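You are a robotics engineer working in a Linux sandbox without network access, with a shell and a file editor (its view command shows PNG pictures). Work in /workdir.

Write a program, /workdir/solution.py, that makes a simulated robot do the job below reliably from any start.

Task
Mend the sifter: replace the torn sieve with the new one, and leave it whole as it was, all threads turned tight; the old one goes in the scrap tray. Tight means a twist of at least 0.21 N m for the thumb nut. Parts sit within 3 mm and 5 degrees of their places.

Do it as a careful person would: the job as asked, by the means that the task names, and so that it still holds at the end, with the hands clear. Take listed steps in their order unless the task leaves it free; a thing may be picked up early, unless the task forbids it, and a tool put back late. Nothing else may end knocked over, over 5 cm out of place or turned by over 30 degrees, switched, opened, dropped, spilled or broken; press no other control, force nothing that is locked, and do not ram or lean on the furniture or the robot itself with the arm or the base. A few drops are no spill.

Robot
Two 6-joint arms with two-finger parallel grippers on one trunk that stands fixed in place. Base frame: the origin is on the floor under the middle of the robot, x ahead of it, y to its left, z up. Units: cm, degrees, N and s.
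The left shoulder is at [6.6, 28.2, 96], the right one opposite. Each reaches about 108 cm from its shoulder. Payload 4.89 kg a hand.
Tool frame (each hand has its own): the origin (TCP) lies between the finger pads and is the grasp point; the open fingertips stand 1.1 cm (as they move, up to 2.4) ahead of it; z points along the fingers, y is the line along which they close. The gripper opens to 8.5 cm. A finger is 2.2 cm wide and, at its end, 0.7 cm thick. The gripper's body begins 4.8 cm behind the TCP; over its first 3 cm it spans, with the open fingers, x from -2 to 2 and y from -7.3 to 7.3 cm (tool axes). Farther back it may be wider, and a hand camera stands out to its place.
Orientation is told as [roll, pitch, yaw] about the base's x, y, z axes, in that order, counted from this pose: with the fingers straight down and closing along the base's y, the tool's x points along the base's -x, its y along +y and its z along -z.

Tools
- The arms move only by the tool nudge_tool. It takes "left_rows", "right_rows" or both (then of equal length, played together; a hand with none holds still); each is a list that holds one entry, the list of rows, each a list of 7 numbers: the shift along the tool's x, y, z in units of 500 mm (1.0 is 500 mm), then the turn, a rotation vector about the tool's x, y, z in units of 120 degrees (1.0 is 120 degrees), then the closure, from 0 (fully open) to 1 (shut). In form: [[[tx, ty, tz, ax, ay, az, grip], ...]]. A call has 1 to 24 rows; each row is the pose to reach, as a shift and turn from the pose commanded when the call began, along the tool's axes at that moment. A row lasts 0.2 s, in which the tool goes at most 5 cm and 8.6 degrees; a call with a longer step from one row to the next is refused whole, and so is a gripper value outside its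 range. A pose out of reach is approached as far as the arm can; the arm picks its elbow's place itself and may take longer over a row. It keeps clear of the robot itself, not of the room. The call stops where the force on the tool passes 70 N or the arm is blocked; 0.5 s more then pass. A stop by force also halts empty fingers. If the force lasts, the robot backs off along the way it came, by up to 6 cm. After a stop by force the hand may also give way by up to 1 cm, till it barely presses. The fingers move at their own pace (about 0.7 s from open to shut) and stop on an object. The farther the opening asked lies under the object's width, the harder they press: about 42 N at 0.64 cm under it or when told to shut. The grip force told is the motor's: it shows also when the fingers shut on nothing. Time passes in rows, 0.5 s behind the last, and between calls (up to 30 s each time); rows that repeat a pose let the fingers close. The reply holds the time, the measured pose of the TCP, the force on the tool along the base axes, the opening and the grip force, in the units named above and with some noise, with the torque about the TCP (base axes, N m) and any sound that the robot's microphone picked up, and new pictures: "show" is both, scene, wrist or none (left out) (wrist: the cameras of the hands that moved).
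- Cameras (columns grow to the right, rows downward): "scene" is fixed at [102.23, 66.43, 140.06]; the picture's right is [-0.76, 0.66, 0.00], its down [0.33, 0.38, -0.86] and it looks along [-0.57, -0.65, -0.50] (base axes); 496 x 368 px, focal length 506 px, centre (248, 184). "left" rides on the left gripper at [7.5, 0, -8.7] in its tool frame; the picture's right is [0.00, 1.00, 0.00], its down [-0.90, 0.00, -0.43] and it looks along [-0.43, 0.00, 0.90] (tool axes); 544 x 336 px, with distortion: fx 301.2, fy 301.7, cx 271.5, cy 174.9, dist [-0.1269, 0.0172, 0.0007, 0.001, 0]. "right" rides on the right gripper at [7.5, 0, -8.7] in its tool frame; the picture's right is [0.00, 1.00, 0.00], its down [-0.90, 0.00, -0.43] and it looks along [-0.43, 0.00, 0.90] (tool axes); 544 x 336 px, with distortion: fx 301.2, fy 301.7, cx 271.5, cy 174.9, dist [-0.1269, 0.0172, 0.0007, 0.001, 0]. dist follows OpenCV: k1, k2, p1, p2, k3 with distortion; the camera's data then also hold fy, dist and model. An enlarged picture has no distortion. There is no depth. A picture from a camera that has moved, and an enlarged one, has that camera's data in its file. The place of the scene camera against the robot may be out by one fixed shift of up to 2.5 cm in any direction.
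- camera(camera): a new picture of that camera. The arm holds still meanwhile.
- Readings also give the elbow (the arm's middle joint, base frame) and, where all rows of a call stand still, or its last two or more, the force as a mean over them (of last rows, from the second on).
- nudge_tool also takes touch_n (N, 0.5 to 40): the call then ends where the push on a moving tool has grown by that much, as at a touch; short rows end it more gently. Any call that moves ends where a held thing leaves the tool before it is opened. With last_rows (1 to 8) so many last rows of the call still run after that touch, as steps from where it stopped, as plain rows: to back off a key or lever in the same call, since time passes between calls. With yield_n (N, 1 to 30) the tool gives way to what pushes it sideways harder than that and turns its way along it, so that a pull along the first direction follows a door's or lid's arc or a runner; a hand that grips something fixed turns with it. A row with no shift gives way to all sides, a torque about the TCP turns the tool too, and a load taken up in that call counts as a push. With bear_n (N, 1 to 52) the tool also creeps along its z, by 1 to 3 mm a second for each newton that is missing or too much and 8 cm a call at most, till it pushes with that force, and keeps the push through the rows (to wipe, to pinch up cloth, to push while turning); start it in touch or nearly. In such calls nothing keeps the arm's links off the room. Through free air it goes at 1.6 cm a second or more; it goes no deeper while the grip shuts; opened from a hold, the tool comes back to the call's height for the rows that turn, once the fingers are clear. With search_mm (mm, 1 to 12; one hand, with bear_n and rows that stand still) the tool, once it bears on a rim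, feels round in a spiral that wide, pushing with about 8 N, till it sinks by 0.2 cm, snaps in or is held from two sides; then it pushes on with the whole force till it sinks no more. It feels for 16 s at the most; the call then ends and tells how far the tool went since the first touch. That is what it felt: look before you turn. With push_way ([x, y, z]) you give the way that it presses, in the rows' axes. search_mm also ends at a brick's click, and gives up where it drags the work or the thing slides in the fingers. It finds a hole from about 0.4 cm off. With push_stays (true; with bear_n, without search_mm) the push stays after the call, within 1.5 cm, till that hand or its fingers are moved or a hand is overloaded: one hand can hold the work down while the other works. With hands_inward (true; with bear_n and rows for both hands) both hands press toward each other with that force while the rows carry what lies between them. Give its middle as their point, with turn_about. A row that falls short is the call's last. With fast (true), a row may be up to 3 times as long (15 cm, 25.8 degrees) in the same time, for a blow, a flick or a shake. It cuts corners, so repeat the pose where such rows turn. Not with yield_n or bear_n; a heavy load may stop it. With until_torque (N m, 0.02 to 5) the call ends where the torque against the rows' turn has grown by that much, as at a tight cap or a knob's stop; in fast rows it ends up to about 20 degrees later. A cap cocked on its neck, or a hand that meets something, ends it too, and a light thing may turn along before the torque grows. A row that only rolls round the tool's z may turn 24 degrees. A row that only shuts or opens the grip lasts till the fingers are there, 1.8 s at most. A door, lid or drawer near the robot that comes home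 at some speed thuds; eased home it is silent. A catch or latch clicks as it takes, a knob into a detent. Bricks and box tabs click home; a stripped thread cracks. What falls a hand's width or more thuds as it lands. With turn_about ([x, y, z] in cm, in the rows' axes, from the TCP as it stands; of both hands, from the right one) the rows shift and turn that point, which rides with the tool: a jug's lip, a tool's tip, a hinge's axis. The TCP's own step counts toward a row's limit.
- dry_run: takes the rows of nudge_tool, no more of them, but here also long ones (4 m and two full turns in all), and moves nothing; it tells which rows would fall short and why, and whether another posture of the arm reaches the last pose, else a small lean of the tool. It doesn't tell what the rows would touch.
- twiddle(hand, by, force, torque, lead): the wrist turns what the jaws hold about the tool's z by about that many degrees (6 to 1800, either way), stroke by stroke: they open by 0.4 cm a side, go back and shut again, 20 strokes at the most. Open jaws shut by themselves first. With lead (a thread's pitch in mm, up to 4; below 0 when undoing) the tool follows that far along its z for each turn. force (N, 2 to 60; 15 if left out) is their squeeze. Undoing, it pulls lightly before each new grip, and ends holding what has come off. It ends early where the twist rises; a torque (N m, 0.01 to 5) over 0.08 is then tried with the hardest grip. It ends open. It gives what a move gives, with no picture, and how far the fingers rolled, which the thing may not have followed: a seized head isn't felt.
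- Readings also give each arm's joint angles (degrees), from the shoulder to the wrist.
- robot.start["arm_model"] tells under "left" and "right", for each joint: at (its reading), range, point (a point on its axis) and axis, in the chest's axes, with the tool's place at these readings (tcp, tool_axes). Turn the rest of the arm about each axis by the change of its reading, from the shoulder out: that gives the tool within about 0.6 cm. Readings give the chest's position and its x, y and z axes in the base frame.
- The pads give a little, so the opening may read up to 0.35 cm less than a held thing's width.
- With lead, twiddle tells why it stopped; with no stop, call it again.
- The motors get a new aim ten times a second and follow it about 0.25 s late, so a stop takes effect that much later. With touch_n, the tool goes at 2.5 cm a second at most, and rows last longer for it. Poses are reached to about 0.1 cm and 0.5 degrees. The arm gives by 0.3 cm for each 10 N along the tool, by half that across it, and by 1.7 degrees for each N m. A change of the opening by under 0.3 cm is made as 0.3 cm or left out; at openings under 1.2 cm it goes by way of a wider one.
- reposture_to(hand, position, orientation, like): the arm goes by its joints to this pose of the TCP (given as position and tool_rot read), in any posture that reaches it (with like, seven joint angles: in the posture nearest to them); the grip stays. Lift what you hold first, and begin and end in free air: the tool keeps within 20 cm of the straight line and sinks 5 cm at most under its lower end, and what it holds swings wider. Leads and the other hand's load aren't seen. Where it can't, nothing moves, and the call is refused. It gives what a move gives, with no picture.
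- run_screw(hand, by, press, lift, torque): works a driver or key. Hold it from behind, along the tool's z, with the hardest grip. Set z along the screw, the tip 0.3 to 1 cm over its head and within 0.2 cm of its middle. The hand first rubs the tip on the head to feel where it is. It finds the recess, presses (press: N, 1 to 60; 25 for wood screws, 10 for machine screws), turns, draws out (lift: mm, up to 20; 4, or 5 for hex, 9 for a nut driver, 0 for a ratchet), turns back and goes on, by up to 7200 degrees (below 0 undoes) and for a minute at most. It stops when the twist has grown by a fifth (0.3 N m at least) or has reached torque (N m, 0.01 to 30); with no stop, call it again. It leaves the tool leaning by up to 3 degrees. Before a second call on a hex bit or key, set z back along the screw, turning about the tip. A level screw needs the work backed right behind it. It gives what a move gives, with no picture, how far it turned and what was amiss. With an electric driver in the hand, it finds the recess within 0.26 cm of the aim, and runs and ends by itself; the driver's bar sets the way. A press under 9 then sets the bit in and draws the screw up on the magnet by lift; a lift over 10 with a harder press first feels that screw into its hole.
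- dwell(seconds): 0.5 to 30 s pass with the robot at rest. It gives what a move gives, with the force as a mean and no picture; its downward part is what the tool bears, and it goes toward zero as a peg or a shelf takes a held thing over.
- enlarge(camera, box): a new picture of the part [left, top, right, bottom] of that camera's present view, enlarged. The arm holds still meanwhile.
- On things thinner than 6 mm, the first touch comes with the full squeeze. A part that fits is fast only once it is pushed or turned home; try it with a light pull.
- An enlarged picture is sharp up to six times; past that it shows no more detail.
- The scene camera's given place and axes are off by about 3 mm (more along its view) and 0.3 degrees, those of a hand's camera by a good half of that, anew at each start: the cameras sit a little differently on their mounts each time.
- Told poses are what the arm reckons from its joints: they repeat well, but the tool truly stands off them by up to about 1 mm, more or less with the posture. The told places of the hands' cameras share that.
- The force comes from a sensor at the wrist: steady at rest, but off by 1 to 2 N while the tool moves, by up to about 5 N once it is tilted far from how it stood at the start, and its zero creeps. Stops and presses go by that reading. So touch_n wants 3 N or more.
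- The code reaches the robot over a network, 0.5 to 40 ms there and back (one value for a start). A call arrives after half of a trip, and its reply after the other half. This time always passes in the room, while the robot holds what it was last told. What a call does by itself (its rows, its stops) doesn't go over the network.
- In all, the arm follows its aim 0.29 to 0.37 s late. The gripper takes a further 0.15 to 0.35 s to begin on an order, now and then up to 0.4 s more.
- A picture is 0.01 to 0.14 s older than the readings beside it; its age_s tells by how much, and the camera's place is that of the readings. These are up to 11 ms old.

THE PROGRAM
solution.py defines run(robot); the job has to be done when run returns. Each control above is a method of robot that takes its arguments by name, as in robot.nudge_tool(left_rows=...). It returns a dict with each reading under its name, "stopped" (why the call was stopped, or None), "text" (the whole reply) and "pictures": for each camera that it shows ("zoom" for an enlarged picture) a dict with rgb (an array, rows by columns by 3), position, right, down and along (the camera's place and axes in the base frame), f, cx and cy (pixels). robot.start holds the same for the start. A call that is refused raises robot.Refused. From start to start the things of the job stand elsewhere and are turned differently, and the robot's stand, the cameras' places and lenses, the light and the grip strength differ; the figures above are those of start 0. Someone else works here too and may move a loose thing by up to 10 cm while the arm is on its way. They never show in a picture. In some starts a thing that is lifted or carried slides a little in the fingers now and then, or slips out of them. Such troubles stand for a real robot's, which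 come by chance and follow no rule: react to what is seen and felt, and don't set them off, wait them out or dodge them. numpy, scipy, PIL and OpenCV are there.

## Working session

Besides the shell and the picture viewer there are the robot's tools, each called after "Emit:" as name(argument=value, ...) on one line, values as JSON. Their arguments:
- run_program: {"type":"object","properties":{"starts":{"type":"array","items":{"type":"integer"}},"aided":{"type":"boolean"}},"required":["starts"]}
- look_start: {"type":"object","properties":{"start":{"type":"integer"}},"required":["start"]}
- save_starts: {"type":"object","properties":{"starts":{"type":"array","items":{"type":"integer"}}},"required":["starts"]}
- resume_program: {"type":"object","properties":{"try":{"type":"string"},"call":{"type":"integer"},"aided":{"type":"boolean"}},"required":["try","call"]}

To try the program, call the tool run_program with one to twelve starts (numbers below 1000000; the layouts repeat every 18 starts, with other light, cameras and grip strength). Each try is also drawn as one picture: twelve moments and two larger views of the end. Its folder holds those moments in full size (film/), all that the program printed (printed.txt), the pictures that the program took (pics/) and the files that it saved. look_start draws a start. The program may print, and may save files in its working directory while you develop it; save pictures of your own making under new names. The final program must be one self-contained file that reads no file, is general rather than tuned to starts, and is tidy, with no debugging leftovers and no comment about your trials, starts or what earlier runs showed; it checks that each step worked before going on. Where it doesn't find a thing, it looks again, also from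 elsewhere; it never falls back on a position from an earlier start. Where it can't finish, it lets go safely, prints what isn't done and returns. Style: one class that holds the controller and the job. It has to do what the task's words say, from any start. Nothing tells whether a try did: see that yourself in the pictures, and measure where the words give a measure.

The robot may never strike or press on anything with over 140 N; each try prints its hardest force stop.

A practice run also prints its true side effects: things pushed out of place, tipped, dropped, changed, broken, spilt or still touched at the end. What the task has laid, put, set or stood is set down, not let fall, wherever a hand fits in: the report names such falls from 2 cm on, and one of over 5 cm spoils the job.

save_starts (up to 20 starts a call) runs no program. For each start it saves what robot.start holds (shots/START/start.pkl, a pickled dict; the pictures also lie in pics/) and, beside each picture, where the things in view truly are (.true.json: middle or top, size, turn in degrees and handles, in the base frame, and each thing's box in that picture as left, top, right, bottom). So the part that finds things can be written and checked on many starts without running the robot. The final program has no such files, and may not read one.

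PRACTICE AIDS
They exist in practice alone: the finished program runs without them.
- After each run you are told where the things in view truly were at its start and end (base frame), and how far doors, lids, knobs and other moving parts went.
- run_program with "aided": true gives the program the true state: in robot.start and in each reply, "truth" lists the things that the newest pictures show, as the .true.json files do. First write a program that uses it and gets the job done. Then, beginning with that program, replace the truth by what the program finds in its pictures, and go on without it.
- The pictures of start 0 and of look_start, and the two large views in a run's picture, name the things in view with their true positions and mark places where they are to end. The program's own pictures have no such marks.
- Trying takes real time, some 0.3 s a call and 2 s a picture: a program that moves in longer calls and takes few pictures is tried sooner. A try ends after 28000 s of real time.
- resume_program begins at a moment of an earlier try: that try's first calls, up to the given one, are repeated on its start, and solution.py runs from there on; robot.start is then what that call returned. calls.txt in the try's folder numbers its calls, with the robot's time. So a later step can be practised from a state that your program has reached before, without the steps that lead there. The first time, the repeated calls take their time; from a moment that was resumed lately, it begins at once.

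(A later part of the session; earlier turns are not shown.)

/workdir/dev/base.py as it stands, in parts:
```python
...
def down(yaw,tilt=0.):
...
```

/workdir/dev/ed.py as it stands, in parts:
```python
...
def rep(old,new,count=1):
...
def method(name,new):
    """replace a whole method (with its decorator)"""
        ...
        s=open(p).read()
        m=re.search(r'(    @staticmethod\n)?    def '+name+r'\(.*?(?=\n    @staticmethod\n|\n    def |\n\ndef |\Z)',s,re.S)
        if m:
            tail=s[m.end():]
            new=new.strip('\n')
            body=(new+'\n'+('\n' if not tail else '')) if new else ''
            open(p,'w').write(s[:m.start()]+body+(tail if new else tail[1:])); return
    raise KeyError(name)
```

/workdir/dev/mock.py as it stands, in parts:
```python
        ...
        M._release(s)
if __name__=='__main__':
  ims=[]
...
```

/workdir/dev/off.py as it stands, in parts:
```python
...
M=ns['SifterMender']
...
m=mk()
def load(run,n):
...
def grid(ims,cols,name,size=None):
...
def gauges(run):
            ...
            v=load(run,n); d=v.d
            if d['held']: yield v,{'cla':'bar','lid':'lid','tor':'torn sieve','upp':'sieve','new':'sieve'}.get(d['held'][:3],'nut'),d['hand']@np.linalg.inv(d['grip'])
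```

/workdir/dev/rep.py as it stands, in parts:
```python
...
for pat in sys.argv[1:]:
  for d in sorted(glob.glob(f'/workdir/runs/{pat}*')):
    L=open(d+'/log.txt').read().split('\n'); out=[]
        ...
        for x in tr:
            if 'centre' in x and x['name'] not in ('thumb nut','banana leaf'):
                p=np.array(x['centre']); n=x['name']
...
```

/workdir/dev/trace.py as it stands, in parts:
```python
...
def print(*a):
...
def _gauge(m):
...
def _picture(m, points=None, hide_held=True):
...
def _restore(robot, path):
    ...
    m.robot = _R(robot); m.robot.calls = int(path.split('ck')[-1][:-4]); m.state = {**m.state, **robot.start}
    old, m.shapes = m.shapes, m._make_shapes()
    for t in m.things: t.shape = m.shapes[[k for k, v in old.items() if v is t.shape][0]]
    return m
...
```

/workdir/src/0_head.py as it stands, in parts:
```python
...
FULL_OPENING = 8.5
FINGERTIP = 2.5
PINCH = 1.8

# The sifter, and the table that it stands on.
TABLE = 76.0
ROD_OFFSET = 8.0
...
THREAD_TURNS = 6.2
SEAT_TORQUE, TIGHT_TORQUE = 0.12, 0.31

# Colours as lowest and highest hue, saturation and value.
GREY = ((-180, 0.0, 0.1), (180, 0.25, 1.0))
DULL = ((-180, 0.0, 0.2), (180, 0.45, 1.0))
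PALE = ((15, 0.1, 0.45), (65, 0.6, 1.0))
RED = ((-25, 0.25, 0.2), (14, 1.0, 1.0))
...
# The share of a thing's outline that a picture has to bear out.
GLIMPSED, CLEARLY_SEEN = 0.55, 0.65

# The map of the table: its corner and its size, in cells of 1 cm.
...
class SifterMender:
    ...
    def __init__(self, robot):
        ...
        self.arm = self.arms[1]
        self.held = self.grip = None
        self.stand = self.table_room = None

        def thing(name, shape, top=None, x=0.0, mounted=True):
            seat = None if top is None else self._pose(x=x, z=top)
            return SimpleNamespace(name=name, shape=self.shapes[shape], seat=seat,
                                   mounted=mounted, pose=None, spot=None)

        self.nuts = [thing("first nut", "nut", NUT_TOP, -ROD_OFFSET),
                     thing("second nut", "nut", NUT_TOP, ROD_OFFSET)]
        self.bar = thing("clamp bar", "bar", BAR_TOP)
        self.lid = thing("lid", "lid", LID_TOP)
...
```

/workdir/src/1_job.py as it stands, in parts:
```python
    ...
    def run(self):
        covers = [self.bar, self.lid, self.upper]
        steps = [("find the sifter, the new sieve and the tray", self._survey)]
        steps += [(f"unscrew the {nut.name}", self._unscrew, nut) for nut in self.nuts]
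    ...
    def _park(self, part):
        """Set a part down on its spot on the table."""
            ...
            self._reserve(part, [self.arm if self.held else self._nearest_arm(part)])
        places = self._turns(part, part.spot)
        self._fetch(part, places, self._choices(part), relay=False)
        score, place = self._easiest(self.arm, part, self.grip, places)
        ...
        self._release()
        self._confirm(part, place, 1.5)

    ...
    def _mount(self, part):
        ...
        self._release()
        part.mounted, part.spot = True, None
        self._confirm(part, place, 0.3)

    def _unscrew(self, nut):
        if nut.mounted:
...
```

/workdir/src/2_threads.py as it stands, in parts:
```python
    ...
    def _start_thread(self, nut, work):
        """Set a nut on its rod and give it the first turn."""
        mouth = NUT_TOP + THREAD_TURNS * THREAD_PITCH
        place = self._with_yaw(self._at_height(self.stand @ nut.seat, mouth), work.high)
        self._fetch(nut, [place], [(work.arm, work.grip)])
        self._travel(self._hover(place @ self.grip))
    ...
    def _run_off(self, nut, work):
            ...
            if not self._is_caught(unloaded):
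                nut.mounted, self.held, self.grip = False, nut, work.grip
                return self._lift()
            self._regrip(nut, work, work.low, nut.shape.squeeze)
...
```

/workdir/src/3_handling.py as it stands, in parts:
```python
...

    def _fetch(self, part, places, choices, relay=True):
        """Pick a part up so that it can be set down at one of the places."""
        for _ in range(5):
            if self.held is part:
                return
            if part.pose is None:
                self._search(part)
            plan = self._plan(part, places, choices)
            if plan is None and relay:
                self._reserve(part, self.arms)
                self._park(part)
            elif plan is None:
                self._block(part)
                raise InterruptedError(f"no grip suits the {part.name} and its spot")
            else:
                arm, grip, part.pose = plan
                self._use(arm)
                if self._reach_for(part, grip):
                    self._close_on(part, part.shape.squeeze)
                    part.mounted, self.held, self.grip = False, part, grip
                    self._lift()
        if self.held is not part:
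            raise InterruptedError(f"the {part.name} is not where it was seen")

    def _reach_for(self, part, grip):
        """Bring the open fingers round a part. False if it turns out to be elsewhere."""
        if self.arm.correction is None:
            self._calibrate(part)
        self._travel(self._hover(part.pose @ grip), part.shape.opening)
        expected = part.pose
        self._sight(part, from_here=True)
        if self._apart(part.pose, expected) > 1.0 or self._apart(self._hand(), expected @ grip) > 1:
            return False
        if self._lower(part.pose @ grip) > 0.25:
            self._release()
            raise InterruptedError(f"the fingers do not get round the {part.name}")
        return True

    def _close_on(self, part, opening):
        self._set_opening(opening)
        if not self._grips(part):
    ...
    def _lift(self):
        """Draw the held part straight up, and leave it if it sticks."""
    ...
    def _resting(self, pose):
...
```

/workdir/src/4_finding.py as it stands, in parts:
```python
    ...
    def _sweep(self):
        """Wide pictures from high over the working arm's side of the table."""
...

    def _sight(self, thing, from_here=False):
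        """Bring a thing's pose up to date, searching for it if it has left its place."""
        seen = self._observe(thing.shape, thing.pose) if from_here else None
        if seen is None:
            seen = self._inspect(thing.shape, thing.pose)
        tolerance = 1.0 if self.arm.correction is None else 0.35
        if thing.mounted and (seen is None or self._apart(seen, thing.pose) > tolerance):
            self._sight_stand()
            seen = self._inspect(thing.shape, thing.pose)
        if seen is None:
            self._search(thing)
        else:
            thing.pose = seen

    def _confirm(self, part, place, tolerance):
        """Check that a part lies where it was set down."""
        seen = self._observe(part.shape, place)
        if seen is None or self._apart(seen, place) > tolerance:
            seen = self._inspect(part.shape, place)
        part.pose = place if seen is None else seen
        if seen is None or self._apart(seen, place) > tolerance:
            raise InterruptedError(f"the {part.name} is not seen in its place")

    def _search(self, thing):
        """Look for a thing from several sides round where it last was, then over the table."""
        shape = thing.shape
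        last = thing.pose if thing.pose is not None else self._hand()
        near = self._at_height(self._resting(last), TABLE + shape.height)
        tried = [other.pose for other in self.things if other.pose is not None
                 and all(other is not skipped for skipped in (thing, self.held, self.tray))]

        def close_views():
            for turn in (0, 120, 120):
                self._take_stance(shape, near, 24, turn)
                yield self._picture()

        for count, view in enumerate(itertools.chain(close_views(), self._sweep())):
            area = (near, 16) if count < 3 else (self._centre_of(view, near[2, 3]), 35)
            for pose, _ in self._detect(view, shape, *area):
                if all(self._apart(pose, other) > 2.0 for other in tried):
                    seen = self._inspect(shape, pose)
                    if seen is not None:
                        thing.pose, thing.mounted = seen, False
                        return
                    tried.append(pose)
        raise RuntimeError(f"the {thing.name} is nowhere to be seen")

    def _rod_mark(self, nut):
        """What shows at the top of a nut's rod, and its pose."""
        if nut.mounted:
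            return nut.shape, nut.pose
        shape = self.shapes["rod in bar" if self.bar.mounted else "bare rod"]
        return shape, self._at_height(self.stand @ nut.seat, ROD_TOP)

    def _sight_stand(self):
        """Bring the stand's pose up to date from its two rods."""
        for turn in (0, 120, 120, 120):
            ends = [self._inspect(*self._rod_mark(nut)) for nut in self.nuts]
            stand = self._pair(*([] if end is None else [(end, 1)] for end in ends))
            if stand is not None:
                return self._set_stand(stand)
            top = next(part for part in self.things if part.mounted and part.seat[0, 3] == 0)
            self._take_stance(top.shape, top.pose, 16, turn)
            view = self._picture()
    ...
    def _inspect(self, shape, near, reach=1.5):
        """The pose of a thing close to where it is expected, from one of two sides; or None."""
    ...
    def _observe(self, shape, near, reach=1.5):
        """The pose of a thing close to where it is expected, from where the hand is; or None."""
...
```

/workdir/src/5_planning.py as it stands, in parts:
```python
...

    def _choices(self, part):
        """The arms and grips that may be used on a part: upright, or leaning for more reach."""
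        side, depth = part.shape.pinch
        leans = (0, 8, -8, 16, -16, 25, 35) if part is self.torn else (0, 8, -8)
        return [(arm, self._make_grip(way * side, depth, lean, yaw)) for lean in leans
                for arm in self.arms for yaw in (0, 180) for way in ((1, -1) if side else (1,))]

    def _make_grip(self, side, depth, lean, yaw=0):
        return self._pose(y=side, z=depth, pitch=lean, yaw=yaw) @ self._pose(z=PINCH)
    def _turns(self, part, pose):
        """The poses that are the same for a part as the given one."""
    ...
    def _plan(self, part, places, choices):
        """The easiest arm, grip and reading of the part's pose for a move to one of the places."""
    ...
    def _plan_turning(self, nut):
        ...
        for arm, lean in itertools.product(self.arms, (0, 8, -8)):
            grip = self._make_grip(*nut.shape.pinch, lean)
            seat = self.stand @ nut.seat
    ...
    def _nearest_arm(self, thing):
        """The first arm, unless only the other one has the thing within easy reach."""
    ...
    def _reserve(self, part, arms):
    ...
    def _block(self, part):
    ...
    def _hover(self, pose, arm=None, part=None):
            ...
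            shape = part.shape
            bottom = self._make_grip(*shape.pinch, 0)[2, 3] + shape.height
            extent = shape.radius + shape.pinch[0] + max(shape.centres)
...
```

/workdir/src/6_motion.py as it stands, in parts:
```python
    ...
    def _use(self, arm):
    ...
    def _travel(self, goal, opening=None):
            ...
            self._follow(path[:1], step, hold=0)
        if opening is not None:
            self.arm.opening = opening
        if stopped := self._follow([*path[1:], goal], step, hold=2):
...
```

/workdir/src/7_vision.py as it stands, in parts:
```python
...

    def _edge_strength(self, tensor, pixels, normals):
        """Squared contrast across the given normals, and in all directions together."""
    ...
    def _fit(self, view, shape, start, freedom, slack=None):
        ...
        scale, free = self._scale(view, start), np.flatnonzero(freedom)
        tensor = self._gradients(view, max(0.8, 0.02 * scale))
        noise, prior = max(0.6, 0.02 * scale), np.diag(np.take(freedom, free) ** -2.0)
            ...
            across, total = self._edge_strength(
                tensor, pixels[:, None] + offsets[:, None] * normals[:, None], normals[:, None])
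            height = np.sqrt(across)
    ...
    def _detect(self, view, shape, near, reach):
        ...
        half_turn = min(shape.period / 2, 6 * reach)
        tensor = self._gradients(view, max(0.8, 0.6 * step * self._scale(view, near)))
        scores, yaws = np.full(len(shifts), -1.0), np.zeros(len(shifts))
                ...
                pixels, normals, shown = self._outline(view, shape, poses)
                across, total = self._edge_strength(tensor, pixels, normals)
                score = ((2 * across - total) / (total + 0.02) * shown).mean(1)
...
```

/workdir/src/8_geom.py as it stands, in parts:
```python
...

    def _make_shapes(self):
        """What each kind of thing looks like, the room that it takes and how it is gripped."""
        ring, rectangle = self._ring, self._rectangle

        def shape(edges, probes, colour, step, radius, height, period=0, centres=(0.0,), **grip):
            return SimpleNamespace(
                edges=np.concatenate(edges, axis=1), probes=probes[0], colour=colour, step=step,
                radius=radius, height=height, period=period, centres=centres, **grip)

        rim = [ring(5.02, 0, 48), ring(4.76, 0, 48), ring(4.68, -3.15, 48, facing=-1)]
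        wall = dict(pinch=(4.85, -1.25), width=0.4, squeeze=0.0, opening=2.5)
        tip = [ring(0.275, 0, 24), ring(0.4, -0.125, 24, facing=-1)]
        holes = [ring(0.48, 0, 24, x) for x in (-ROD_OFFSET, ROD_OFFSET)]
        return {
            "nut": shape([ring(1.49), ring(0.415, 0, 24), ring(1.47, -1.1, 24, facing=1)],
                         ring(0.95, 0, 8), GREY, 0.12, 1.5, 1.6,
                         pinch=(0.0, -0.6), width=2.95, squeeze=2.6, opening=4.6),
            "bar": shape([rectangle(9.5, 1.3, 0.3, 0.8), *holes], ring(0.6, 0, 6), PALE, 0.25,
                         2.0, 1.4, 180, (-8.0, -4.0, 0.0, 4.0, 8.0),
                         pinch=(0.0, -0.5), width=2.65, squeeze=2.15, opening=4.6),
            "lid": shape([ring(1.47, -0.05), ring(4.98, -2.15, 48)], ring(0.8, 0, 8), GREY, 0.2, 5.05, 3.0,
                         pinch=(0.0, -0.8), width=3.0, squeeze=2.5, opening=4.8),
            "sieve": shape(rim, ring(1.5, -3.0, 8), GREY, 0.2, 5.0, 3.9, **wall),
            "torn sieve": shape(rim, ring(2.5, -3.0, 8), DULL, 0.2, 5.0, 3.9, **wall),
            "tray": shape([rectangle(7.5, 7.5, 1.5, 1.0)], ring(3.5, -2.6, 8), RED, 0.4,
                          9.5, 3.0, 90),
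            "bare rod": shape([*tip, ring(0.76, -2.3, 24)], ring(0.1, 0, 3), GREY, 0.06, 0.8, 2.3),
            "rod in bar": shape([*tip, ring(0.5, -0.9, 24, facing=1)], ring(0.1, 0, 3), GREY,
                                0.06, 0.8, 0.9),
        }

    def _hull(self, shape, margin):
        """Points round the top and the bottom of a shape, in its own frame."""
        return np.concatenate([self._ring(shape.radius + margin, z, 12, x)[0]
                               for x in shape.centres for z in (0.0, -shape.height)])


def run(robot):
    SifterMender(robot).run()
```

View /workdir/pics/a1.png

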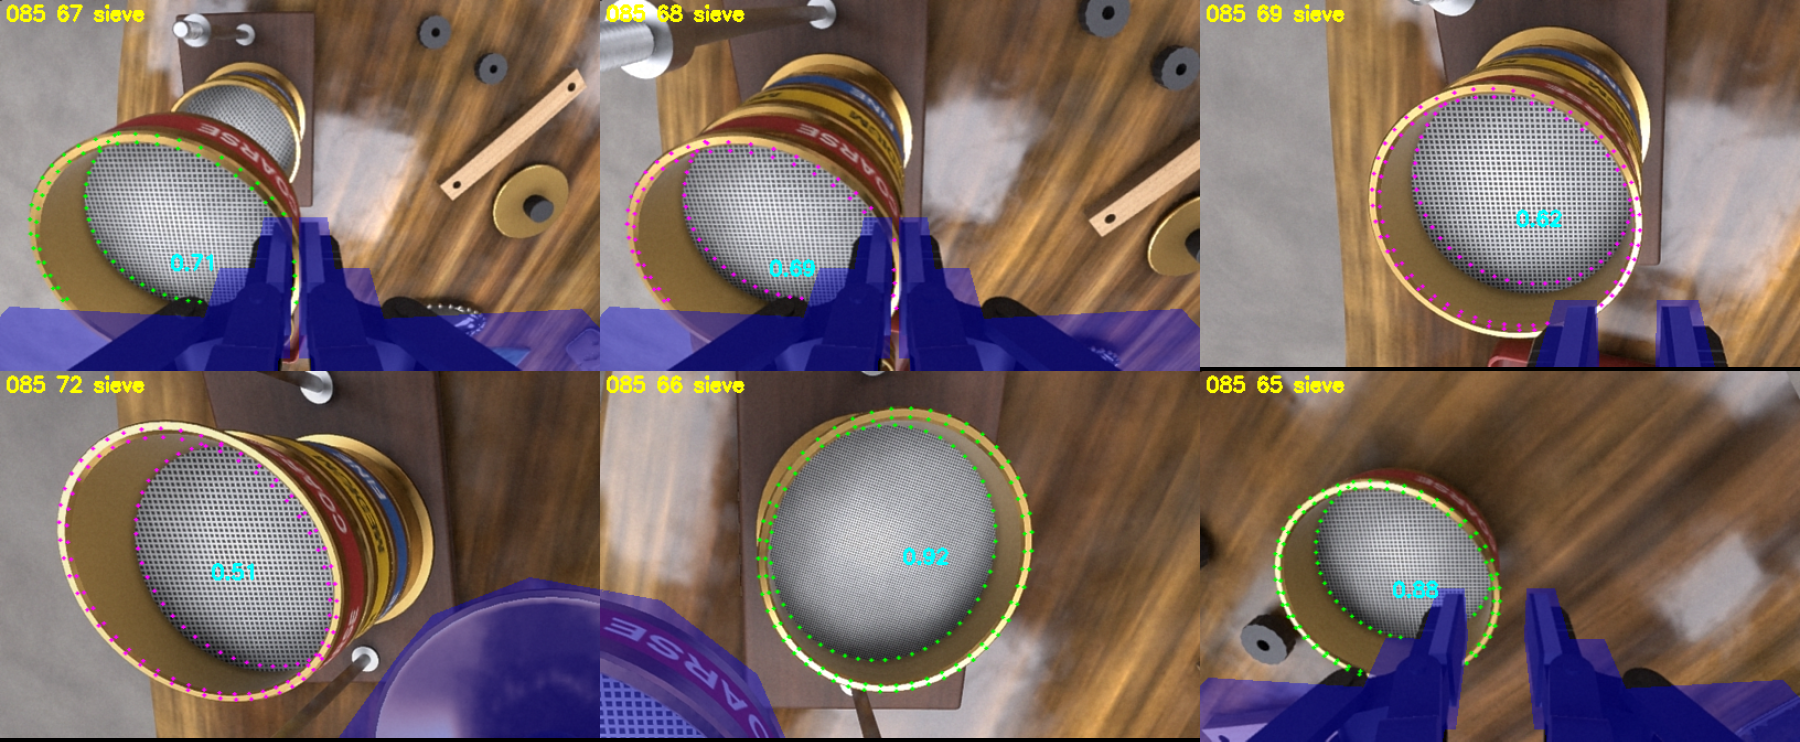

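```bash
cd /workdir; cat > dev/evalg.py <<'E'
"""gauge fits against the truth, for variants of the source"""
import sys; sys.path.insert(0,'dev')
from off import *
import itertools
NAME={'cla':'clamp bar','lid':'sieve lid','tor':'torn sieve','upp':'red sieve','new':'new sieve','fir':'thumb nut','sec':'thumb nut'}
def data(pats):
    out=[]
    for pat in pats:
        for d in sorted(glob.glob(f'/workdir/runs/{pat}*')):
            run=os.path.basename(d)
            for v,sh,p in gauges(run):
                if not v.free[v.free.shape[0]//2:].any(): continue
                c=[x for x in v.d['truth'] or [] if x['name']==NAME[v.d['held'][:3]] and 'centre' in x]
                if c: out.append((run,v,sh,p,min(c,key=lambda x:np.linalg.norm(np.array(x['centre'])-p[:3,3]))))
    return out
def gauge(v,sh,p):
    m.held=SimpleNamespace(shape=m.shapes[sh]); m.grip=np.linalg.inv(p)@v.d['hand']; m._hand=lambda:v.d['hand']; m._picture=lambda *a,**k:v
    fits=[]; m._fit=lambda *a,**k:(fits.append(M._fit(m,*a,**k)),fits[-1])[1]
    m._gauge(); del m._fit
    return v.d['hand']@np.linalg.inv(m.grip),max(f[1] for f in fits)
def report(D,verbose=0):
    R={}
    for run,v,sh,p,t in D:
        pose,q=gauge(v,sh,p); c=m._apply(pose,[(0,0,-m.shapes[sh].height/2)])[0]-t['centre']; tilt=np.degrees(np.arccos(min(1,pose[2,2])))
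        R.setdefault(t['name'],[]).append((np.hypot(*c[:2]),c[2],tilt-t['tilt'],q))
        if verbose and (np.hypot(*c[:2])>.28 or abs(c[2])>.33 or abs(tilt-t['tilt'])>1.6): print('   ',run,v.n,t['name'],c.round(2),round(tilt,1),t['tilt'],round(q,2))
    for k,r in R.items():
        r=np.array(r); print('  %-10s n%3d xy %.3f max %.2f | z %.2f sd %.2f max %.2f | tilt sd %.2f max %.1f | q %.2f min %.2f'%(k,len(r),r[:,0].mean(),r[:,0].max(),r[:,1].mean(),r[:,1].std(),abs(r[:,1]).max(),r[:,2].std(),abs(r[:,2]).max(),r[:,3].mean(),r[:,3].min()))
if __name__=='__main__':
    D=data(sys.argv[1:]); report(D,1)
E
python - <<'E'
import sys; sys.path.insert(0,'dev')
from evalg import *
D=data(['020','016'])
D=[d for d in D if d[1].free.mean()>.45 or 1]
g=M._gradients
for k in (1,1.6,2.2,3):
    M._gradients=staticmethod(lambda v,b,k=k:g(v,b*k)); print(k); report(D,k==1)
E
```

```text
1
    020_start1083 43 red sieve [ 0.1   0.02 -0.36] 0.6 0 0.82
    020_start1084 39 sieve lid [ 0.01 -0.29  0.08] 0.5 0 0.92
    020_start1085 67 red sieve [-0.16  0.05 -0.  ] 5.3 0 0.75
    020_start1085 68 red sieve [-0.07  0.15 -0.02] 0.5 5 0.69
    020_start1086 42 red sieve [ 0.1   0.03 -0.07] 1.7 0 0.75
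    020_start1086 43 red sieve [ 0.02  0.12 -0.1 ] 2.0 0 0.82
    020_start1089 73 sieve lid [ 0.04 -0.18 -0.33] 0.8 0 0.97
    016_start125 66 thumb nut [ 0.18 -0.21  0.12] 0.2 0 1.0
    016_start125 83 red sieve [ 0.    0.1  -0.14] 2.2 0 0.68
    016_start125 131 thumb nut [ 0.13 -0.27  0.19] 0.6 1 0.98
  thumb nut  n 52 xy 0.148 max 0.30 | z 0.10 sd 0.09 max 0.25 | tilt sd 0.46 max 0.9 | q 0.96 min 0.88
  clamp bar  n 28 xy 0.106 max 0.21 | z -0.16 sd 0.08 max 0.29 | tilt sd 0.56 max 0.9 | q 0.94 min 0.78
  sieve lid  n 26 xy 0.144 max 0.29 | z -0.11 sd 0.14 max 0.33 | tilt sd 0.52 max 1.1 | q 0.91 min 0.83
  red sieve  n 28 xy 0.113 max 0.19 | z -0.10 sd 0.10 max 0.36 | tilt sd 1.50 max 5.3 | q 0.82 min 0.68
  torn sieve n 20 xy 0.111 max 0.22 | z -0.05 sd 0.08 max 0.24 | tilt sd 0.34 max 0.6 | q 0.88 min 0.78
  new sieve  n 14 xy 0.103 max 0.18 | z -0.08 sd 0.09 max 0.21 | tilt sd 0.41 max 0.8 | q 0.89 min 0.77
1.6
  thumb nut  n 52 xy 0.147 max 0.31 | z 0.10 sd 0.09 max 0.26 | tilt sd 0.46 max 1.0 | q 0.96 min 0.86
  clamp bar  n 28 xy 0.106 max 0.21 | z -0.16 sd 0.08 max 0.30 | tilt sd 0.61 max 1.1 | q 0.94 min 0.76
  sieve lid  n 26 xy 0.135 max 0.29 | z -0.11 sd 0.14 max 0.33 | tilt sd 0.57 max 1.1 | q 0.90 min 0.80
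  red sieve  n 28 xy 0.102 max 0.20 | z -0.09 sd 0.11 max 0.39 | tilt sd 0.68 max 2.3 | q 0.83 min 0.71
  torn sieve n 20 xy 0.109 max 0.23 | z -0.07 sd 0.11 max 0.32 | tilt sd 0.90 max 3.8 | q 0.86 min 0.76
  new sieve  n 14 xy 0.103 max 0.18 | z -0.08 sd 0.10 max 0.31 | tilt sd 0.35 max 0.6 | q 0.87 min 0.80
2.2
  thumb nut  n 52 xy 0.146 max 0.31 | z 0.10 sd 0.09 max 0.28 | tilt sd 0.47 max 0.9 | q 0.95 min 0.86
  clamp bar  n 28 xy 0.105 max 0.21 | z -0.16 sd 0.08 max 0.30 | tilt sd 0.59 max 1.1 | q 0.92 min 0.76
  sieve lid  n 26 xy 0.137 max 0.29 | z -0.11 sd 0.14 max 0.34 | tilt sd 0.58 max 1.1 | q 0.89 min 0.78
  red sieve  n 28 xy 0.098 max 0.20 | z -0.08 sd 0.11 max 0.28 | tilt sd 0.78 max 2.4 | q 0.81 min 0.70
  torn sieve n 20 xy 0.104 max 0.21 | z -0.05 sd 0.10 max 0.25 | tilt sd 0.40 max 0.7 | q 0.84 min 0.75
  new sieve  n 14 xy 0.115 max 0.20 | z -0.08 sd 0.10 max 0.29 | tilt sd 0.72 max 2.0 | q 0.82 min 0.73
3
  thumb nut  n 52 xy 0.146 max 0.31 | z 0.09 sd 0.09 max 0.26 | tilt sd 0.51 max 1.1 | q 0.94 min 0.86
  clamp bar  n 28 xy 0.104 max 0.21 | z -0.16 sd 0.09 max 0.30 | tilt sd 0.60 max 1.3 | q 0.90 min 0.69
  sieve lid  n 26 xy 0.125 max 0.28 | z -0.12 sd 0.12 max 0.34 | tilt sd 0.53 max 1.4 | q 0.89 min 0.76
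  red sieve  n 28 xy 0.111 max 0.20 | z -0.06 sd 0.15 max 0.46 | tilt sd 1.01 max 2.7 | q 0.77 min 0.63
  torn sieve n 20 xy 0.095 max 0.20 | z -0.05 sd 0.10 max 0.26 | tilt sd 0.42 max 0.7 | q 0.81 min 0.62
  new sieve  n 14 xy 0.126 max 0.25 | z -0.08 sd 0.12 max 0.40 | tilt sd 0.75 max 2.1 | q 0.76 min 0.68
```

```bash
cd /workdir; cp -r src /tmp/src_020; cat > /tmp/e.py <<'E'
import sys; sys.path.insert(0,'dev')
from ed import *
method('_gradients','''
    @staticmethod
    def _gradients(view, blur):
        """The colour gradients to the right and downward, scaled to the height of a step."""
        image = cv2.GaussianBlur(view.image, (0, 0), blur)
        return [cv2.Sobel(image, -1, *order, scale=blur * 0.31) for order in ((1, 0), (0, 1))]
''')
method('_edge_strength','''
    def _edge_strength(self, gradients, pixels, normals, length=0.0):
        """Squared contrast across the given normals, and in all directions together.

        Taking the mean over a length of each edge leaves out fine patterns like a sieve's mesh.
        """
        along = normals[..., ::-1] * (1, -1)
        stretch = np.array([pixels + t * along for t in np.linspace(-0.5, 0.5, 7 if length else 1)
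                            * length])
        gx, gy = (self._sample(gradient, stretch).mean(0) for gradient in gradients)
        across = gx * normals[..., :1] + gy * normals[..., 1:]
        return (across ** 2).mean(-1), (gx ** 2 + gy ** 2).mean(-1)
''')
rep('''        tensor = self._gradients(view, max(0.8, 0.02 * scale))''','''        gradients = self._gradients(view, max(0.8, 0.02 * scale))''')
rep('''                tensor, pixels[:, None] + offsets[:, None] * normals[:, None], normals[:, None])''','''                gradients, pixels[:, None] + offsets[:, None] * normals[:, None], normals[:, None],
                LEN * shape.step * scale)''')
rep('''        tensor = self._gradients(view, max(0.8, 0.6 * step''','''        gradients = self._gradients(view, max(0.8, 0.6 * step''')
rep('self._edge_strength(tensor, pixels, normals)','self._edge_strength(gradients, pixels, normals)')
rep('PINCH = 1.8\n','PINCH = 1.8\nLEN = 2.5\n')
E
python /tmp/e.py; python - <<'E'
import sys; sys.path.insert(0,'dev')
from evalg import *
D=data(['020','016'])
for k in (0,2,3,4.5):
    ns['LEN']=k; print(k); t=time.time(); report(D,k==3); print(time.time()-t)
E
```

```text
0
  thumb nut  n 52 xy 0.148 max 0.30 | z 0.10 sd 0.09 max 0.25 | tilt sd 0.47 max 0.9 | q 0.97 min 0.88
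  clamp bar  n 28 xy 0.106 max 0.21 | z -0.16 sd 0.08 max 0.29 | tilt sd 0.56 max 0.9 | q 0.94 min 0.78
  sieve lid  n 26 xy 0.147 max 0.29 | z -0.11 sd 0.14 max 0.33 | tilt sd 0.54 max 1.2 | q 0.92 min 0.85
  red sieve  n 28 xy 0.114 max 0.28 | z -0.10 sd 0.12 max 0.37 | tilt sd 1.21 max 4.0 | q 0.82 min 0.72
  torn sieve n 20 xy 0.111 max 0.22 | z -0.05 sd 0.09 max 0.25 | tilt sd 0.35 max 0.6 | q 0.88 min 0.76
  new sieve  n 14 xy 0.105 max 0.18 | z -0.07 sd 0.09 max 0.21 | tilt sd 0.37 max 0.6 | q 0.91 min 0.81
4.441542625427246
2
  thumb nut  n 52 xy 0.134 max 0.29 | z 0.08 sd 0.09 max 0.22 | tilt sd 0.48 max 0.9 | q 0.97 min 0.86
  clamp bar  n 28 xy 0.109 max 0.21 | z -0.17 sd 0.08 max 0.31 | tilt sd 0.48 max 0.8 | q 0.95 min 0.82
  sieve lid  n 26 xy 0.147 max 0.28 | z -0.12 sd 0.15 max 0.35 | tilt sd 0.53 max 1.2 | q 0.92 min 0.83
  red sieve  n 28 xy 0.098 max 0.19 | z -0.09 sd 0.11 max 0.37 | tilt sd 0.37 max 0.7 | q 0.88 min 0.80
  torn sieve n 20 xy 0.112 max 0.22 | z -0.06 sd 0.09 max 0.26 | tilt sd 0.36 max 0.7 | q 0.88 min 0.76
  new sieve  n 14 xy 0.103 max 0.18 | z -0.08 sd 0.09 max 0.22 | tilt sd 0.41 max 1.1 | q 0.90 min 0.84
2.9772186279296875
3
    020_start1083 43 red sieve [ 0.11  0.04 -0.38] 0.6 0 0.85
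    020_start1083 63 sieve lid [ 0.21 -0.08 -0.36] 0.7 0 0.95
    020_start1085 68 red sieve [-0.12  0.13 -0.16] 2.4 5 0.75
    020_start1089 73 sieve lid [ 0.04 -0.2  -0.36] 0.8 0 0.93
    020_start1089 74 sieve lid [-0.   -0.19 -0.33] 0.8 0 0.93
  thumb nut  n 52 xy 0.124 max 0.28 | z 0.05 sd 0.09 max 0.20 | tilt sd 0.50 max 1.1 | q 0.96 min 0.86
  clamp bar  n 28 xy 0.115 max 0.22 | z -0.17 sd 0.08 max 0.32 | tilt sd 0.48 max 1.0 | q 0.95 min 0.82
  sieve lid  n 26 xy 0.149 max 0.27 | z -0.14 sd 0.15 max 0.36 | tilt sd 0.52 max 1.1 | q 0.93 min 0.87
  red sieve  n 28 xy 0.106 max 0.19 | z -0.10 sd 0.10 max 0.38 | tilt sd 0.69 max 2.6 | q 0.87 min 0.75
  torn sieve n 20 xy 0.110 max 0.22 | z -0.07 sd 0.09 max 0.27 | tilt sd 0.39 max 0.7 | q 0.89 min 0.75
  new sieve  n 14 xy 0.103 max 0.19 | z -0.08 sd 0.09 max 0.22 | tilt sd 0.42 max 1.0 | q 0.90 min 0.81
2.9314956665039062
4.5
  thumb nut  n 52 xy 0.109 max 0.24 | z 0.01 sd 0.09 max 0.17 | tilt sd 0.54 max 1.3 | q 0.96 min 0.84
  clamp bar  n 28 xy 0.117 max 0.21 | z -0.17 sd 0.08 max 0.32 | tilt sd 0.52 max 1.5 | q 0.94 min 0.78
  sieve lid  n 26 xy 0.151 max 0.28 | z -0.16 sd 0.15 max 0.39 | tilt sd 0.53 max 1.0 | q 0.91 min 0.83
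  red sieve  n 28 xy 0.103 max 0.19 | z -0.10 sd 0.10 max 0.38 | tilt sd 0.66 max 2.7 | q 0.90 min 0.77
  torn sieve n 20 xy 0.112 max 0.21 | z -0.07 sd 0.09 max 0.27 | tilt sd 0.36 max 0.7 | q 0.89 min 0.76
  new sieve  n 14 xy 0.099 max 0.20 | z -0.11 sd 0.09 max 0.23 | tilt sd 0.49 max 1.2 | q 0.89 min 0.76
2.5559284687042236
```

```bash
cd /workdir; python - <<'E'
import sys; sys.path.insert(0,'dev')
from ed import *
rep('PINCH = 1.8\nLEN = 2.5\n','PINCH = 1.8\n'); rep('LEN * shape.step * scale','2 * shape.step * scale')
from off import *
ims=[]
for n in (21,22,23,29,30,31,20,93):
    v=load('015_start109',n); im=v.rgb
    if n==21: 
        c=m._project(v,np.array([77.6,37.8,77.6])).astype(int); im=im[c[1]-45:c[1]+45,c[0]-60:c[0]+60]
    im=cv2.resize(im,(440,330),interpolation=cv2.INTER_CUBIC); cv2.putText(im,str(n),(5,18),0,.6,(255,255,0),2); ims.append(im)
grid(ims,4,'pics/a1.png')
E
```

```text
(no output)
```

View /workdir/pics/a1.png

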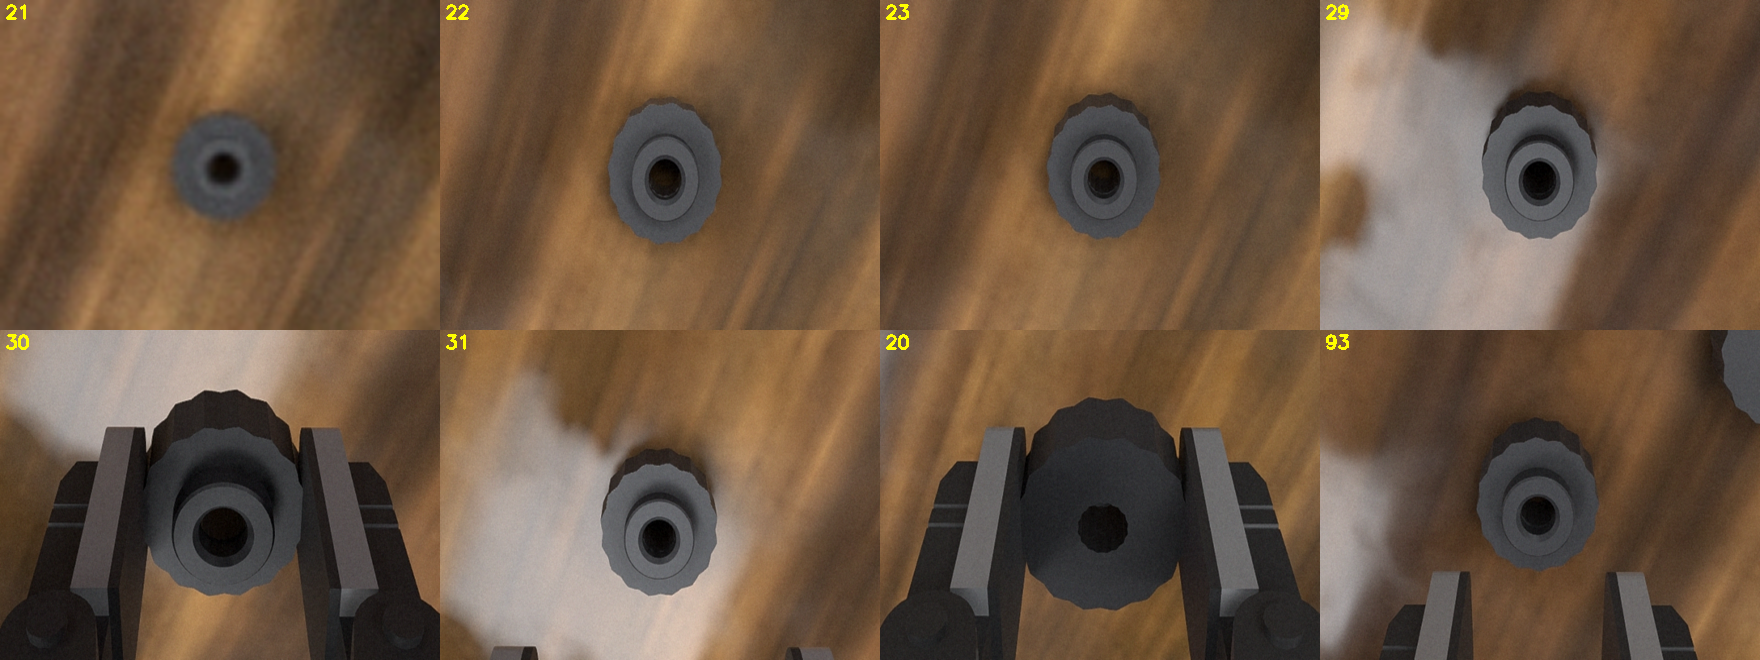

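```bash
cd /workdir; cat > /tmp/e.py <<'E'
import sys; sys.path.insert(0,'dev')
from ed import *
# --- shapes
method('_make_shapes','''
    def _make_shapes(self):
        """What each kind of thing looks like, the room that it takes and how it is gripped."""
        ring, rectangle = self._ring, self._rectangle

        def shape(edges, probes, colour, step, radius, height, period=0, centres=(0.0,), **more):
            return SimpleNamespace(
                edges=np.concatenate(edges, axis=1), probes=probes[0], colour=colour, step=step,
                radius=radius, height=height, period=period, centres=centres, **more)

        def nut(edges, probes, height, depth, period=0, **lie):
            return shape(edges, probes, GREY, 0.12, 1.5, height, period, pinch=(0.0, depth),
                         width=2.95, squeeze=2.6, opening=4.6, lie=self._pose(**lie))

        rim = [ring(5.02, 0, 48), ring(4.76, 0, 48), ring(4.68, -3.15, 48, facing=-1)]
        wall = dict(pinch=(4.85, -1.25), width=0.4, squeeze=0.0, opening=2.5)
        tip = [ring(0.275, 0, 24), ring(0.4, -0.125, 24, facing=-1)]
        holes = [ring(0.48, 0, 24, x) for x in (-ROD_OFFSET, ROD_OFFSET)]
        arcs = [ring(radius, z, facing=1) @ self._pose(pitch=-90)[:3, :3]
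                for radius, z in ((1.49, 0.2), (1.49, -0.9), (0.9, -1.4))]
        ends = [np.array([[(x, y, 0)], [(1, 0, 0)], [(0, 0, 0)]]) for y in (-1.49, 1.49)
                for x in np.linspace(-0.75, 0.05, 6)]
        for edge in arcs + ends:
            edge[0] -= (0, 0, 1.49)
        return {
            "nut": nut([ring(1.49), ring(0.415, 0, 24), ring(1.47, -1.1, 24, facing=1)],
                       ring(0.95, 0, 8), 1.6, -0.6),
            "nut on edge": nut(arcs + ends, ring(0.4, -0.1, 8, -0.35), 2.98, -1.49, 360,
                               x=0.2, z=-1.49, pitch=90),
            "upturned nut": nut([ring(1.49, -0.5), ring(0.9), ring(0.42, -0.1, 24),
                                 ring(1.47, -1.6, 24, facing=1)],
                                ring(0.95, -0.3, 8), 1.6, -0.75, z=-1.6, pitch=180),
            "bar": shape([rectangle(9.5, 1.3, 0.3, 0.8), *holes], ring(0.6, 0, 6), PALE, 0.25,
                         2.0, 1.4, 180, (-8.0, -4.0, 0.0, 4.0, 8.0),
                         pinch=(0.0, -0.5), width=2.65, squeeze=2.15, opening=4.6),
            "lid": shape([ring(1.47, -0.05), ring(4.98, -2.15, 48)], ring(0.8, 0, 8), GREY, 0.2,
                         5.05, 3.0, pinch=(0.0, -0.8), width=3.0, squeeze=2.5, opening=4.8),
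            "sieve": shape(rim, ring(1.5, -3.0, 8), GREY, 0.2, 5.0, 3.9, **wall),
            "torn sieve": shape(rim, ring(2.5, -3.0, 8), DULL, 0.2, 5.0, 3.9, **wall),
            "tray": shape([rectangle(7.5, 7.5, 1.5, 1.0)], ring(3.5, -2.6, 8), RED, 0.4,
                          9.5, 3.0, 90),
            "bare rod": shape([*tip, ring(0.76, -2.3, 24)], ring(0.1, 0, 3), GREY, 0.06, 0.8, 2.3),
            "rod in bar": shape([*tip, ring(0.5, -0.9, 24, facing=1)], ring(0.1, 0, 3), GREY,
                                0.06, 0.8, 0.9),
        }
''')
rep('''        def thing(name, shape, top=None, x=0.0, mounted=True):
            seat = None if top is None else self._pose(x=x, z=top)
            return SimpleNamespace(name=name, shape=self.shapes[shape], seat=seat,
                                   mounted=mounted, pose=None, spot=None)
''','''        def thing(name, shape, top=None, x=0.0, mounted=True):
            seat = None if top is None else self._pose(x=x, z=top)
            lies = [self.shapes[lie] for lie in (NUT_LIES if shape == "nut" else [shape])]
            return SimpleNamespace(name=name, shape=lies[0], lies=lies, seat=seat,
                                   mounted=mounted, pose=None, spot=None)
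''')
rep('''SEAT_TORQUE, TIGHT_TORQUE = 0.12, 0.31
''','''SEAT_TORQUE, TIGHT_TORQUE = 0.12, 0.31

# The ways that a dropped nut may lie, each a quarter turn on from the one before.
NUT_LIES = ("nut", "nut on edge", "upturned nut")
''')
rep('''        self.held = self.grip = None
''','''        self.held = self.grip = self.bias = None
''')
# --- detection
method('_detect','''
    def _detect(self, view, shape, near, reach, askew=False):
        """Things of a shape within reach of a pose, the clearest first.

        They are taken to have its height and tilt, unless they may lie askew.
        """
        found = []
        for start, step in self._candidates(view, shape, near, reach):
            z, turn = start[2, 3], 5.0 if shape.period else 0
            starts = [self._along_ray(view, start, z + error)
                      for error in ((0, -0.6, 0.6) if self.arm.correction is None else (0,))]
            pose, support = self._best_fit(view, shape, starts, (1, 1, 0.3, 0, 0, turn), 2 * step)
            found.append((self._along_ray(view, pose, z), support))
            if askew:
                starts = [self._along_ray(view, start, z + error) @ self._pose(0, 0, 0, *tilt)
                          for error in (0, 1.5) for tilt in TILTS]
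                fit = self._best_fit(view, shape, starts, (1, 1, 1.5, 10, 10, turn), 3 * step)
                if fit[1] > support + 0.1 or abs(fit[0][2, 3] - z) > 0.6:
                    found[-1] = fit
        return sorted((fit for fit in found if fit[1] >= GLIMPSED), key=lambda fit: -fit[1])

    def _best_fit(self, view, shape, starts, freedom, slack=None):
        """The best fit from several starts, of which the first is the likeliest."""
        fits = [self._fit(view, shape, start, freedom, slack) for start in starts]
        return max(fits, key=lambda fit: fit[1] + 0.04 * (fit is fits[0]))

    def _candidates(self, view, shape, near, reach):
        """The poses on a grid round a pose that suit a picture best, and the grid's step."""
        x, y, z = near[:3, 3]
        step = max(shape.step, 1.2 / self._scale(view, near), reach / 130)
        line = np.arange(-reach, reach + step, step)
        shifts = np.stack(np.meshgrid(x + line, y + line, [z]), axis=-1).reshape(-1, 3)
        colour = self._sample(self._coloured(view, shape.colour),
                              self._project(view, shifts[:, None] + shape.probes)).mean(1)
        shifts = shifts[colour > 0.6]
        half_turn, turn_step = min(shape.period / 2, 12 * reach), 30 // (shape.radius + max(
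            shape.centres))
        gradients = self._gradients(view, max(0.8, 0.6 * step * self._scale(view, near)))
        scores, best = np.full(len(shifts), -1.0), np.zeros((len(shifts), 4, 4))
        for turn in np.arange(-(half_turn // turn_step) * turn_step, half_turn + 1, turn_step):
            for first in range(0, len(shifts), 4000):
                batch = slice(first, first + 4000)
                poses = np.tile(near @ self._pose(yaw=turn), (len(shifts[batch]), 1, 1))
                poses[:, :3, 3] = shifts[batch]
                pixels, normals, shown = self._outline(view, shape, poses)
                across, total = self._edge_strength(gradients, pixels, normals)
                score = ((2 * across - total) / (total + 0.02) * shown).mean(1)
                better = score > scores[batch]
                best[batch][better], scores[batch][better] = poses[better], score[better]
        for _ in range(6):
            if scores.max(initial=0) < 0.1:
                break
            pose = best[scores.argmax()]
            yield pose, step
            scores[norm(shifts - pose[:3, 3], axis=1) < 0.5 * shape.radius + step] = -1
''')
rep('''GLIMPSED, CLEARLY_SEEN = 0.55, 0.65
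''','''GLIMPSED, CLEARLY_SEEN, BEYOND_DOUBT = 0.55, 0.65, 0.76

# The rolls and pitches from which a thing that may lie askew is fitted.
TILTS = ((0, 0), (15, 0), (-15, 0), (0, 15), (0, -15))
''')
method('_gauge','''
    def _gauge(self, resting=False):
        """Measure how the held part lies in the fingers.

        While it still rests, its height and tilt are known. What the picture is out by then is
        taken off all later measurements.
        """
        part, hand = self.held, self._hand()
        expected = hand @ inv(self.grip) @ inv(self.bias)
        view = self._picture(self._apply(expected, self._hull(part.shape, 0.6)), hide_held=False)
        freedom = (0.3, 0.1, 0.3, 1.5, 3.0, 1.0)
        pose, support = self._fit(view, part.shape, expected, freedom)
        if support < BEYOND_DOUBT + 0.04:
            slides = itertools.product((0, -0.5, 0.5), (0, -0.6, 0.6), (0, -8, 8))
            starts = [expected @ self._pose(x=x, z=z, pitch=pitch) for x, z, pitch in slides]
            pose, support = self._best_fit(view, part.shape, starts, freedom)
        if support < CLEARLY_SEEN:
            return
        if resting:
            error = self._values(inv(part.pose) @ self._along_ray(view, pose, part.pose[2, 3]))
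            self.bias = inv(pose) @ part.pose @ self._pose(*error[:3], yaw=error[5])
        self.grip = inv(pose @ self.bias) @ hand
''')
method('_search','''
    def _search(self, thing):
        """Find a thing that was dropped or moved: round where it last was, then anywhere."""
        last = self._hand() if thing.pose is None else thing.pose
        near = self._at_height(self._resting(last), TABLE + thing.shape.height)
        tried = []

        def views():
            for height, turn in ((28, 0), (36, 120), (36, 120)):
                self._take_stance(thing.shape, near, height, turn)
                yield self._picture()
            for arm in sorted(self.arms, key=lambda arm: arm is not self.arm):
                if arm is self.arm or not self.held:
                    self._use(arm)
                    yield from self._sweep()

        for view in views():
            for pose in self._glimpses(view, thing):
                if all(math.dist(pose[:3, 3], other[:3, 3]) > 2.0 for other in tried):
                    if self._examine(thing, pose):
                        return
                    tried.append(pose)
        raise RuntimeError(f"the {thing.name} is nowhere to be seen")

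    def _glimpses(self, view, thing):
        """Where a picture may show a thing that lies on the table or on the sifter."""
        reach = min(0.7 * (view.pose[2, 3] - TABLE), 35)
        floors = [(self._centre_of(view, TABLE), reach)]
        top = next(other for other in self.things if other.mounted and other.seat[0, 3] == 0)
        floors += [(self._at_height(self.stand, top.seat[2, 3] - depth), 10)
                   for depth in ((0.7, 3.5) if top is self.bar else (0.7,))]
        for shape in thing.lies:
            fits = [fit for floor, reach in floors for fit in
                    self._detect(view, shape, self._pose(z=shape.height) @ floor, reach, True)]
            yield from (pose for pose, _ in sorted(fits, key=lambda fit: -fit[1])
                        if not self._is_another(thing, pose))

    def _is_another(self, thing, pose):
        return any(math.dist(other.pose[:3, 3], pose[:3, 3]) < 2.0 for other in self.things
                   if all(other is not skipped for skipped in (thing, self.held, self.tray))
                   and other.pose is not None)

    def _examine(self, thing, near):
        """Look closely at what may be a lost thing, and if it is, note how it lies."""
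        floor = near[2, 3] - thing.shape.height
        floor = TABLE if floor < TABLE + 2.5 else floor
        for turn in (0, 120):
            self._take_stance(thing.shape, near, turn=turn)
            view = self._picture(self._apply(near, self._hull(thing.shape, 2.0)))
            fits = [(support + 0.1 * (shape is self.shapes["upturned nut"]), shape, pose)
                    for shape in thing.lies for pose, support in self._detect(
                        view, shape, self._at_height(self._resting(near), floor + shape.height),
                        2.0, True)
                    if support >= BEYOND_DOUBT and not self._is_another(thing, pose)]
            if fits:
                _, thing.shape, thing.pose = max(fits, key=lambda fit: fit[0])
                thing.mounted = False
                return True
        return False
''')
method('_sight','''
    def _sight(self, thing, from_here=False):
        """Bring a thing's pose up to date, searching for it if it has left its place."""
        seen = self._observe(thing.shape, thing.pose) if from_here else None
        if seen is None:
            seen = self._inspect(thing.shape, thing.pose)
        tolerance = 1.0 if self.arm.correction is None else 0.35
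        if thing.mounted and (seen is None or self._apart(seen, thing.pose) > tolerance):
            self._sight_stand()
            seen = self._inspect(thing.shape, thing.pose)
        if seen is not None:
            thing.pose = seen
        elif thing.mounted:
            raise InterruptedError(f"the {thing.name} is not seen on the stand")
        else:
            self._search(thing)
''')
method('_confirm','''
    def _confirm(self, part, place, tolerance):
        """Check that a part lies where it was set down."""
        seen = self._observe(part.shape, place)
        if seen is None or self._apart(seen, place) > tolerance:
            seen = self._inspect(part.shape, place)
        part.pose = seen
        if seen is None or self._apart(seen, place) > tolerance:
            raise InterruptedError(f"the {part.name} is not seen in its place")
''')
rep('''        part.mounted, part.spot = True, None
        self._confirm(part, place, 0.3)
''','''        self._confirm(part, place, 0.3)
        part.mounted, part.spot = True, None
''')
rep('''        if opening is not None:
            self.arm.opening = opening''','''        if opening and not self.held:
            self.arm.opening = opening''')
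# --- handling
method('_fetch','''
    def _fetch(self, part, places, choices, relay=True):
        """Pick a part up so that it can be set down at one of the places."""
        for _ in range(5):
            if self.held is part:
                return
            if part.pose is None:
                self._search(part)
                raise InterruptedError(f"the {part.name} has been found again")
            plan = self._plan(part, places, choices)
            if plan is None and relay:
                self._reserve(part, self.arms)
                self._park(part)
            elif plan is None:
                self._block(part)
                raise InterruptedError(f"no grip suits the {part.name} and its spot")
            else:
                arm, grip, part.pose = plan
                self._use(arm)
                if self._reach_for(part, grip):
                    self._close_on(part, part.shape.squeeze)
                    self._take(part, grip)
                    self._gauge(resting=True)
                    self._lift()
        if self.held is not part:
            raise InterruptedError(f"the {part.name} is not where it was seen")

    def _take(self, part, grip):
        part.mounted, self.held, self.grip, self.bias = False, part, grip, np.eye(4)

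    def _tip_over(self, nut):
        """Turn a nut that does not lie upright by a quarter turn, and set it down so."""
        before = nut.shape
        after = nut.lies[[lie is before for lie in nut.lies].index(True) - 1]
        quarter = after.lie @ inv(before.lie)
        self._reserve(nut, [self._nearest_arm(nut)])
        spot = self._at_height(nut.spot, TABLE + after.height)
        places = [spot @ self._pose(yaw=yaw) @ quarter for yaw in range(0, 360, 20)]
        self._fetch(nut, places, [(arm, self._make_grip(before, lean, yaw)) for arm in self.arms
                                  for lean, yaw in ((55, 0), (35, 180))])
        nut.shape, self.grip, self.bias = after, quarter @ self.grip, np.eye(4)
        self._park(nut)
''')
rep('''                nut.mounted, self.held, self.grip = False, nut, work.grip
''','''                self._take(nut, work.grip)
''')
rep('''        """Set a nut on its rod and give it the first turn."""
''','''        """Set a nut on its rod and give it the first turn."""
        while nut.pose is not None and nut.shape is not nut.lies[0]:
            self._tip_over(nut)
''')
rep('''        places = self._turns(part, part.spot)
''','''        places = self._turns(part, self._at_height(part.spot, TABLE + part.shape.height))
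''')
method('_choices','''
    def _choices(self, part):
        """The arms and grips that may be used on a part: upright, or leaning for more reach."""
        leans = (0, 8, -8, 16, -16, 25, -25, 35, -35)
        return [(arm, self._make_grip(part.shape, lean, yaw, way)) for lean in leans
                for arm in self.arms for yaw in (0, 180)
                for way in ((1, -1) if part.shape.pinch[0] else (1,))]
''')
method('_make_grip','''
    def _make_grip(self, shape, lean=0, yaw=0, way=1):
        """A grip that leans about the closing line and keeps the fingertips off the table."""
        side, depth = shape.pinch
        angle = math.radians(abs(lean))
        lowest = (FINGERTIP - PINCH) * math.cos(angle) + FINGER_WIDTH / 2 * math.sin(angle)
        depth = max(depth, lowest + 0.1 - shape.height)
        return (self._pose(y=way * side, z=depth, pitch=lean) @ self._pose(z=PINCH, yaw=yaw))
''')
rep('FINGERTIP = 2.5\n','FINGERTIP, FINGER_WIDTH = 2.5, 2.2\n')
rep('self._make_grip(*nut.shape.pinch, lean)','self._make_grip(nut.lies[0], lean)')
rep('self._make_grip(*shape.pinch, 0)[2, 3]','self._make_grip(shape)[2, 3]')
E
python /tmp/e.py; grep -n "lean" src/5_planning.py | head -30
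```

```text
4:        """The arms and grips that may be used on a part: upright, or leaning for more reach."""
5:        leans = (0, 8, -8, 16, -16, 25, -25, 35, -35)
6:        return [(arm, self._make_grip(part.shape, lean, yaw, way)) for lean in leans
10:    def _make_grip(self, shape, lean=0, yaw=0, way=1):
11:        """A grip that leans about the closing line and keeps the fingertips off the table."""
13:        angle = math.radians(abs(lean))
16:        return (self._pose(y=way * side, z=depth, pitch=lean) @ self._pose(z=PINCH, yaw=yaw))
28:            lean = math.degrees(math.acos(min(1, grip[2, 2])))
29:            cost = lean / 3 + 3 * (arm is not self.arm)
30:            if 10 - cost > best and not (part.mounted and lean > 10):
48:        for arm, lean in itertools.product(self.arms, (0, 8, -8)):
49:            grip = self._make_grip(nut.lies[0], lean)
57:                    merit = run[-1] - run[0] - 10 * abs(lean) + (arm is self._nearest_arm(self.lid))
```

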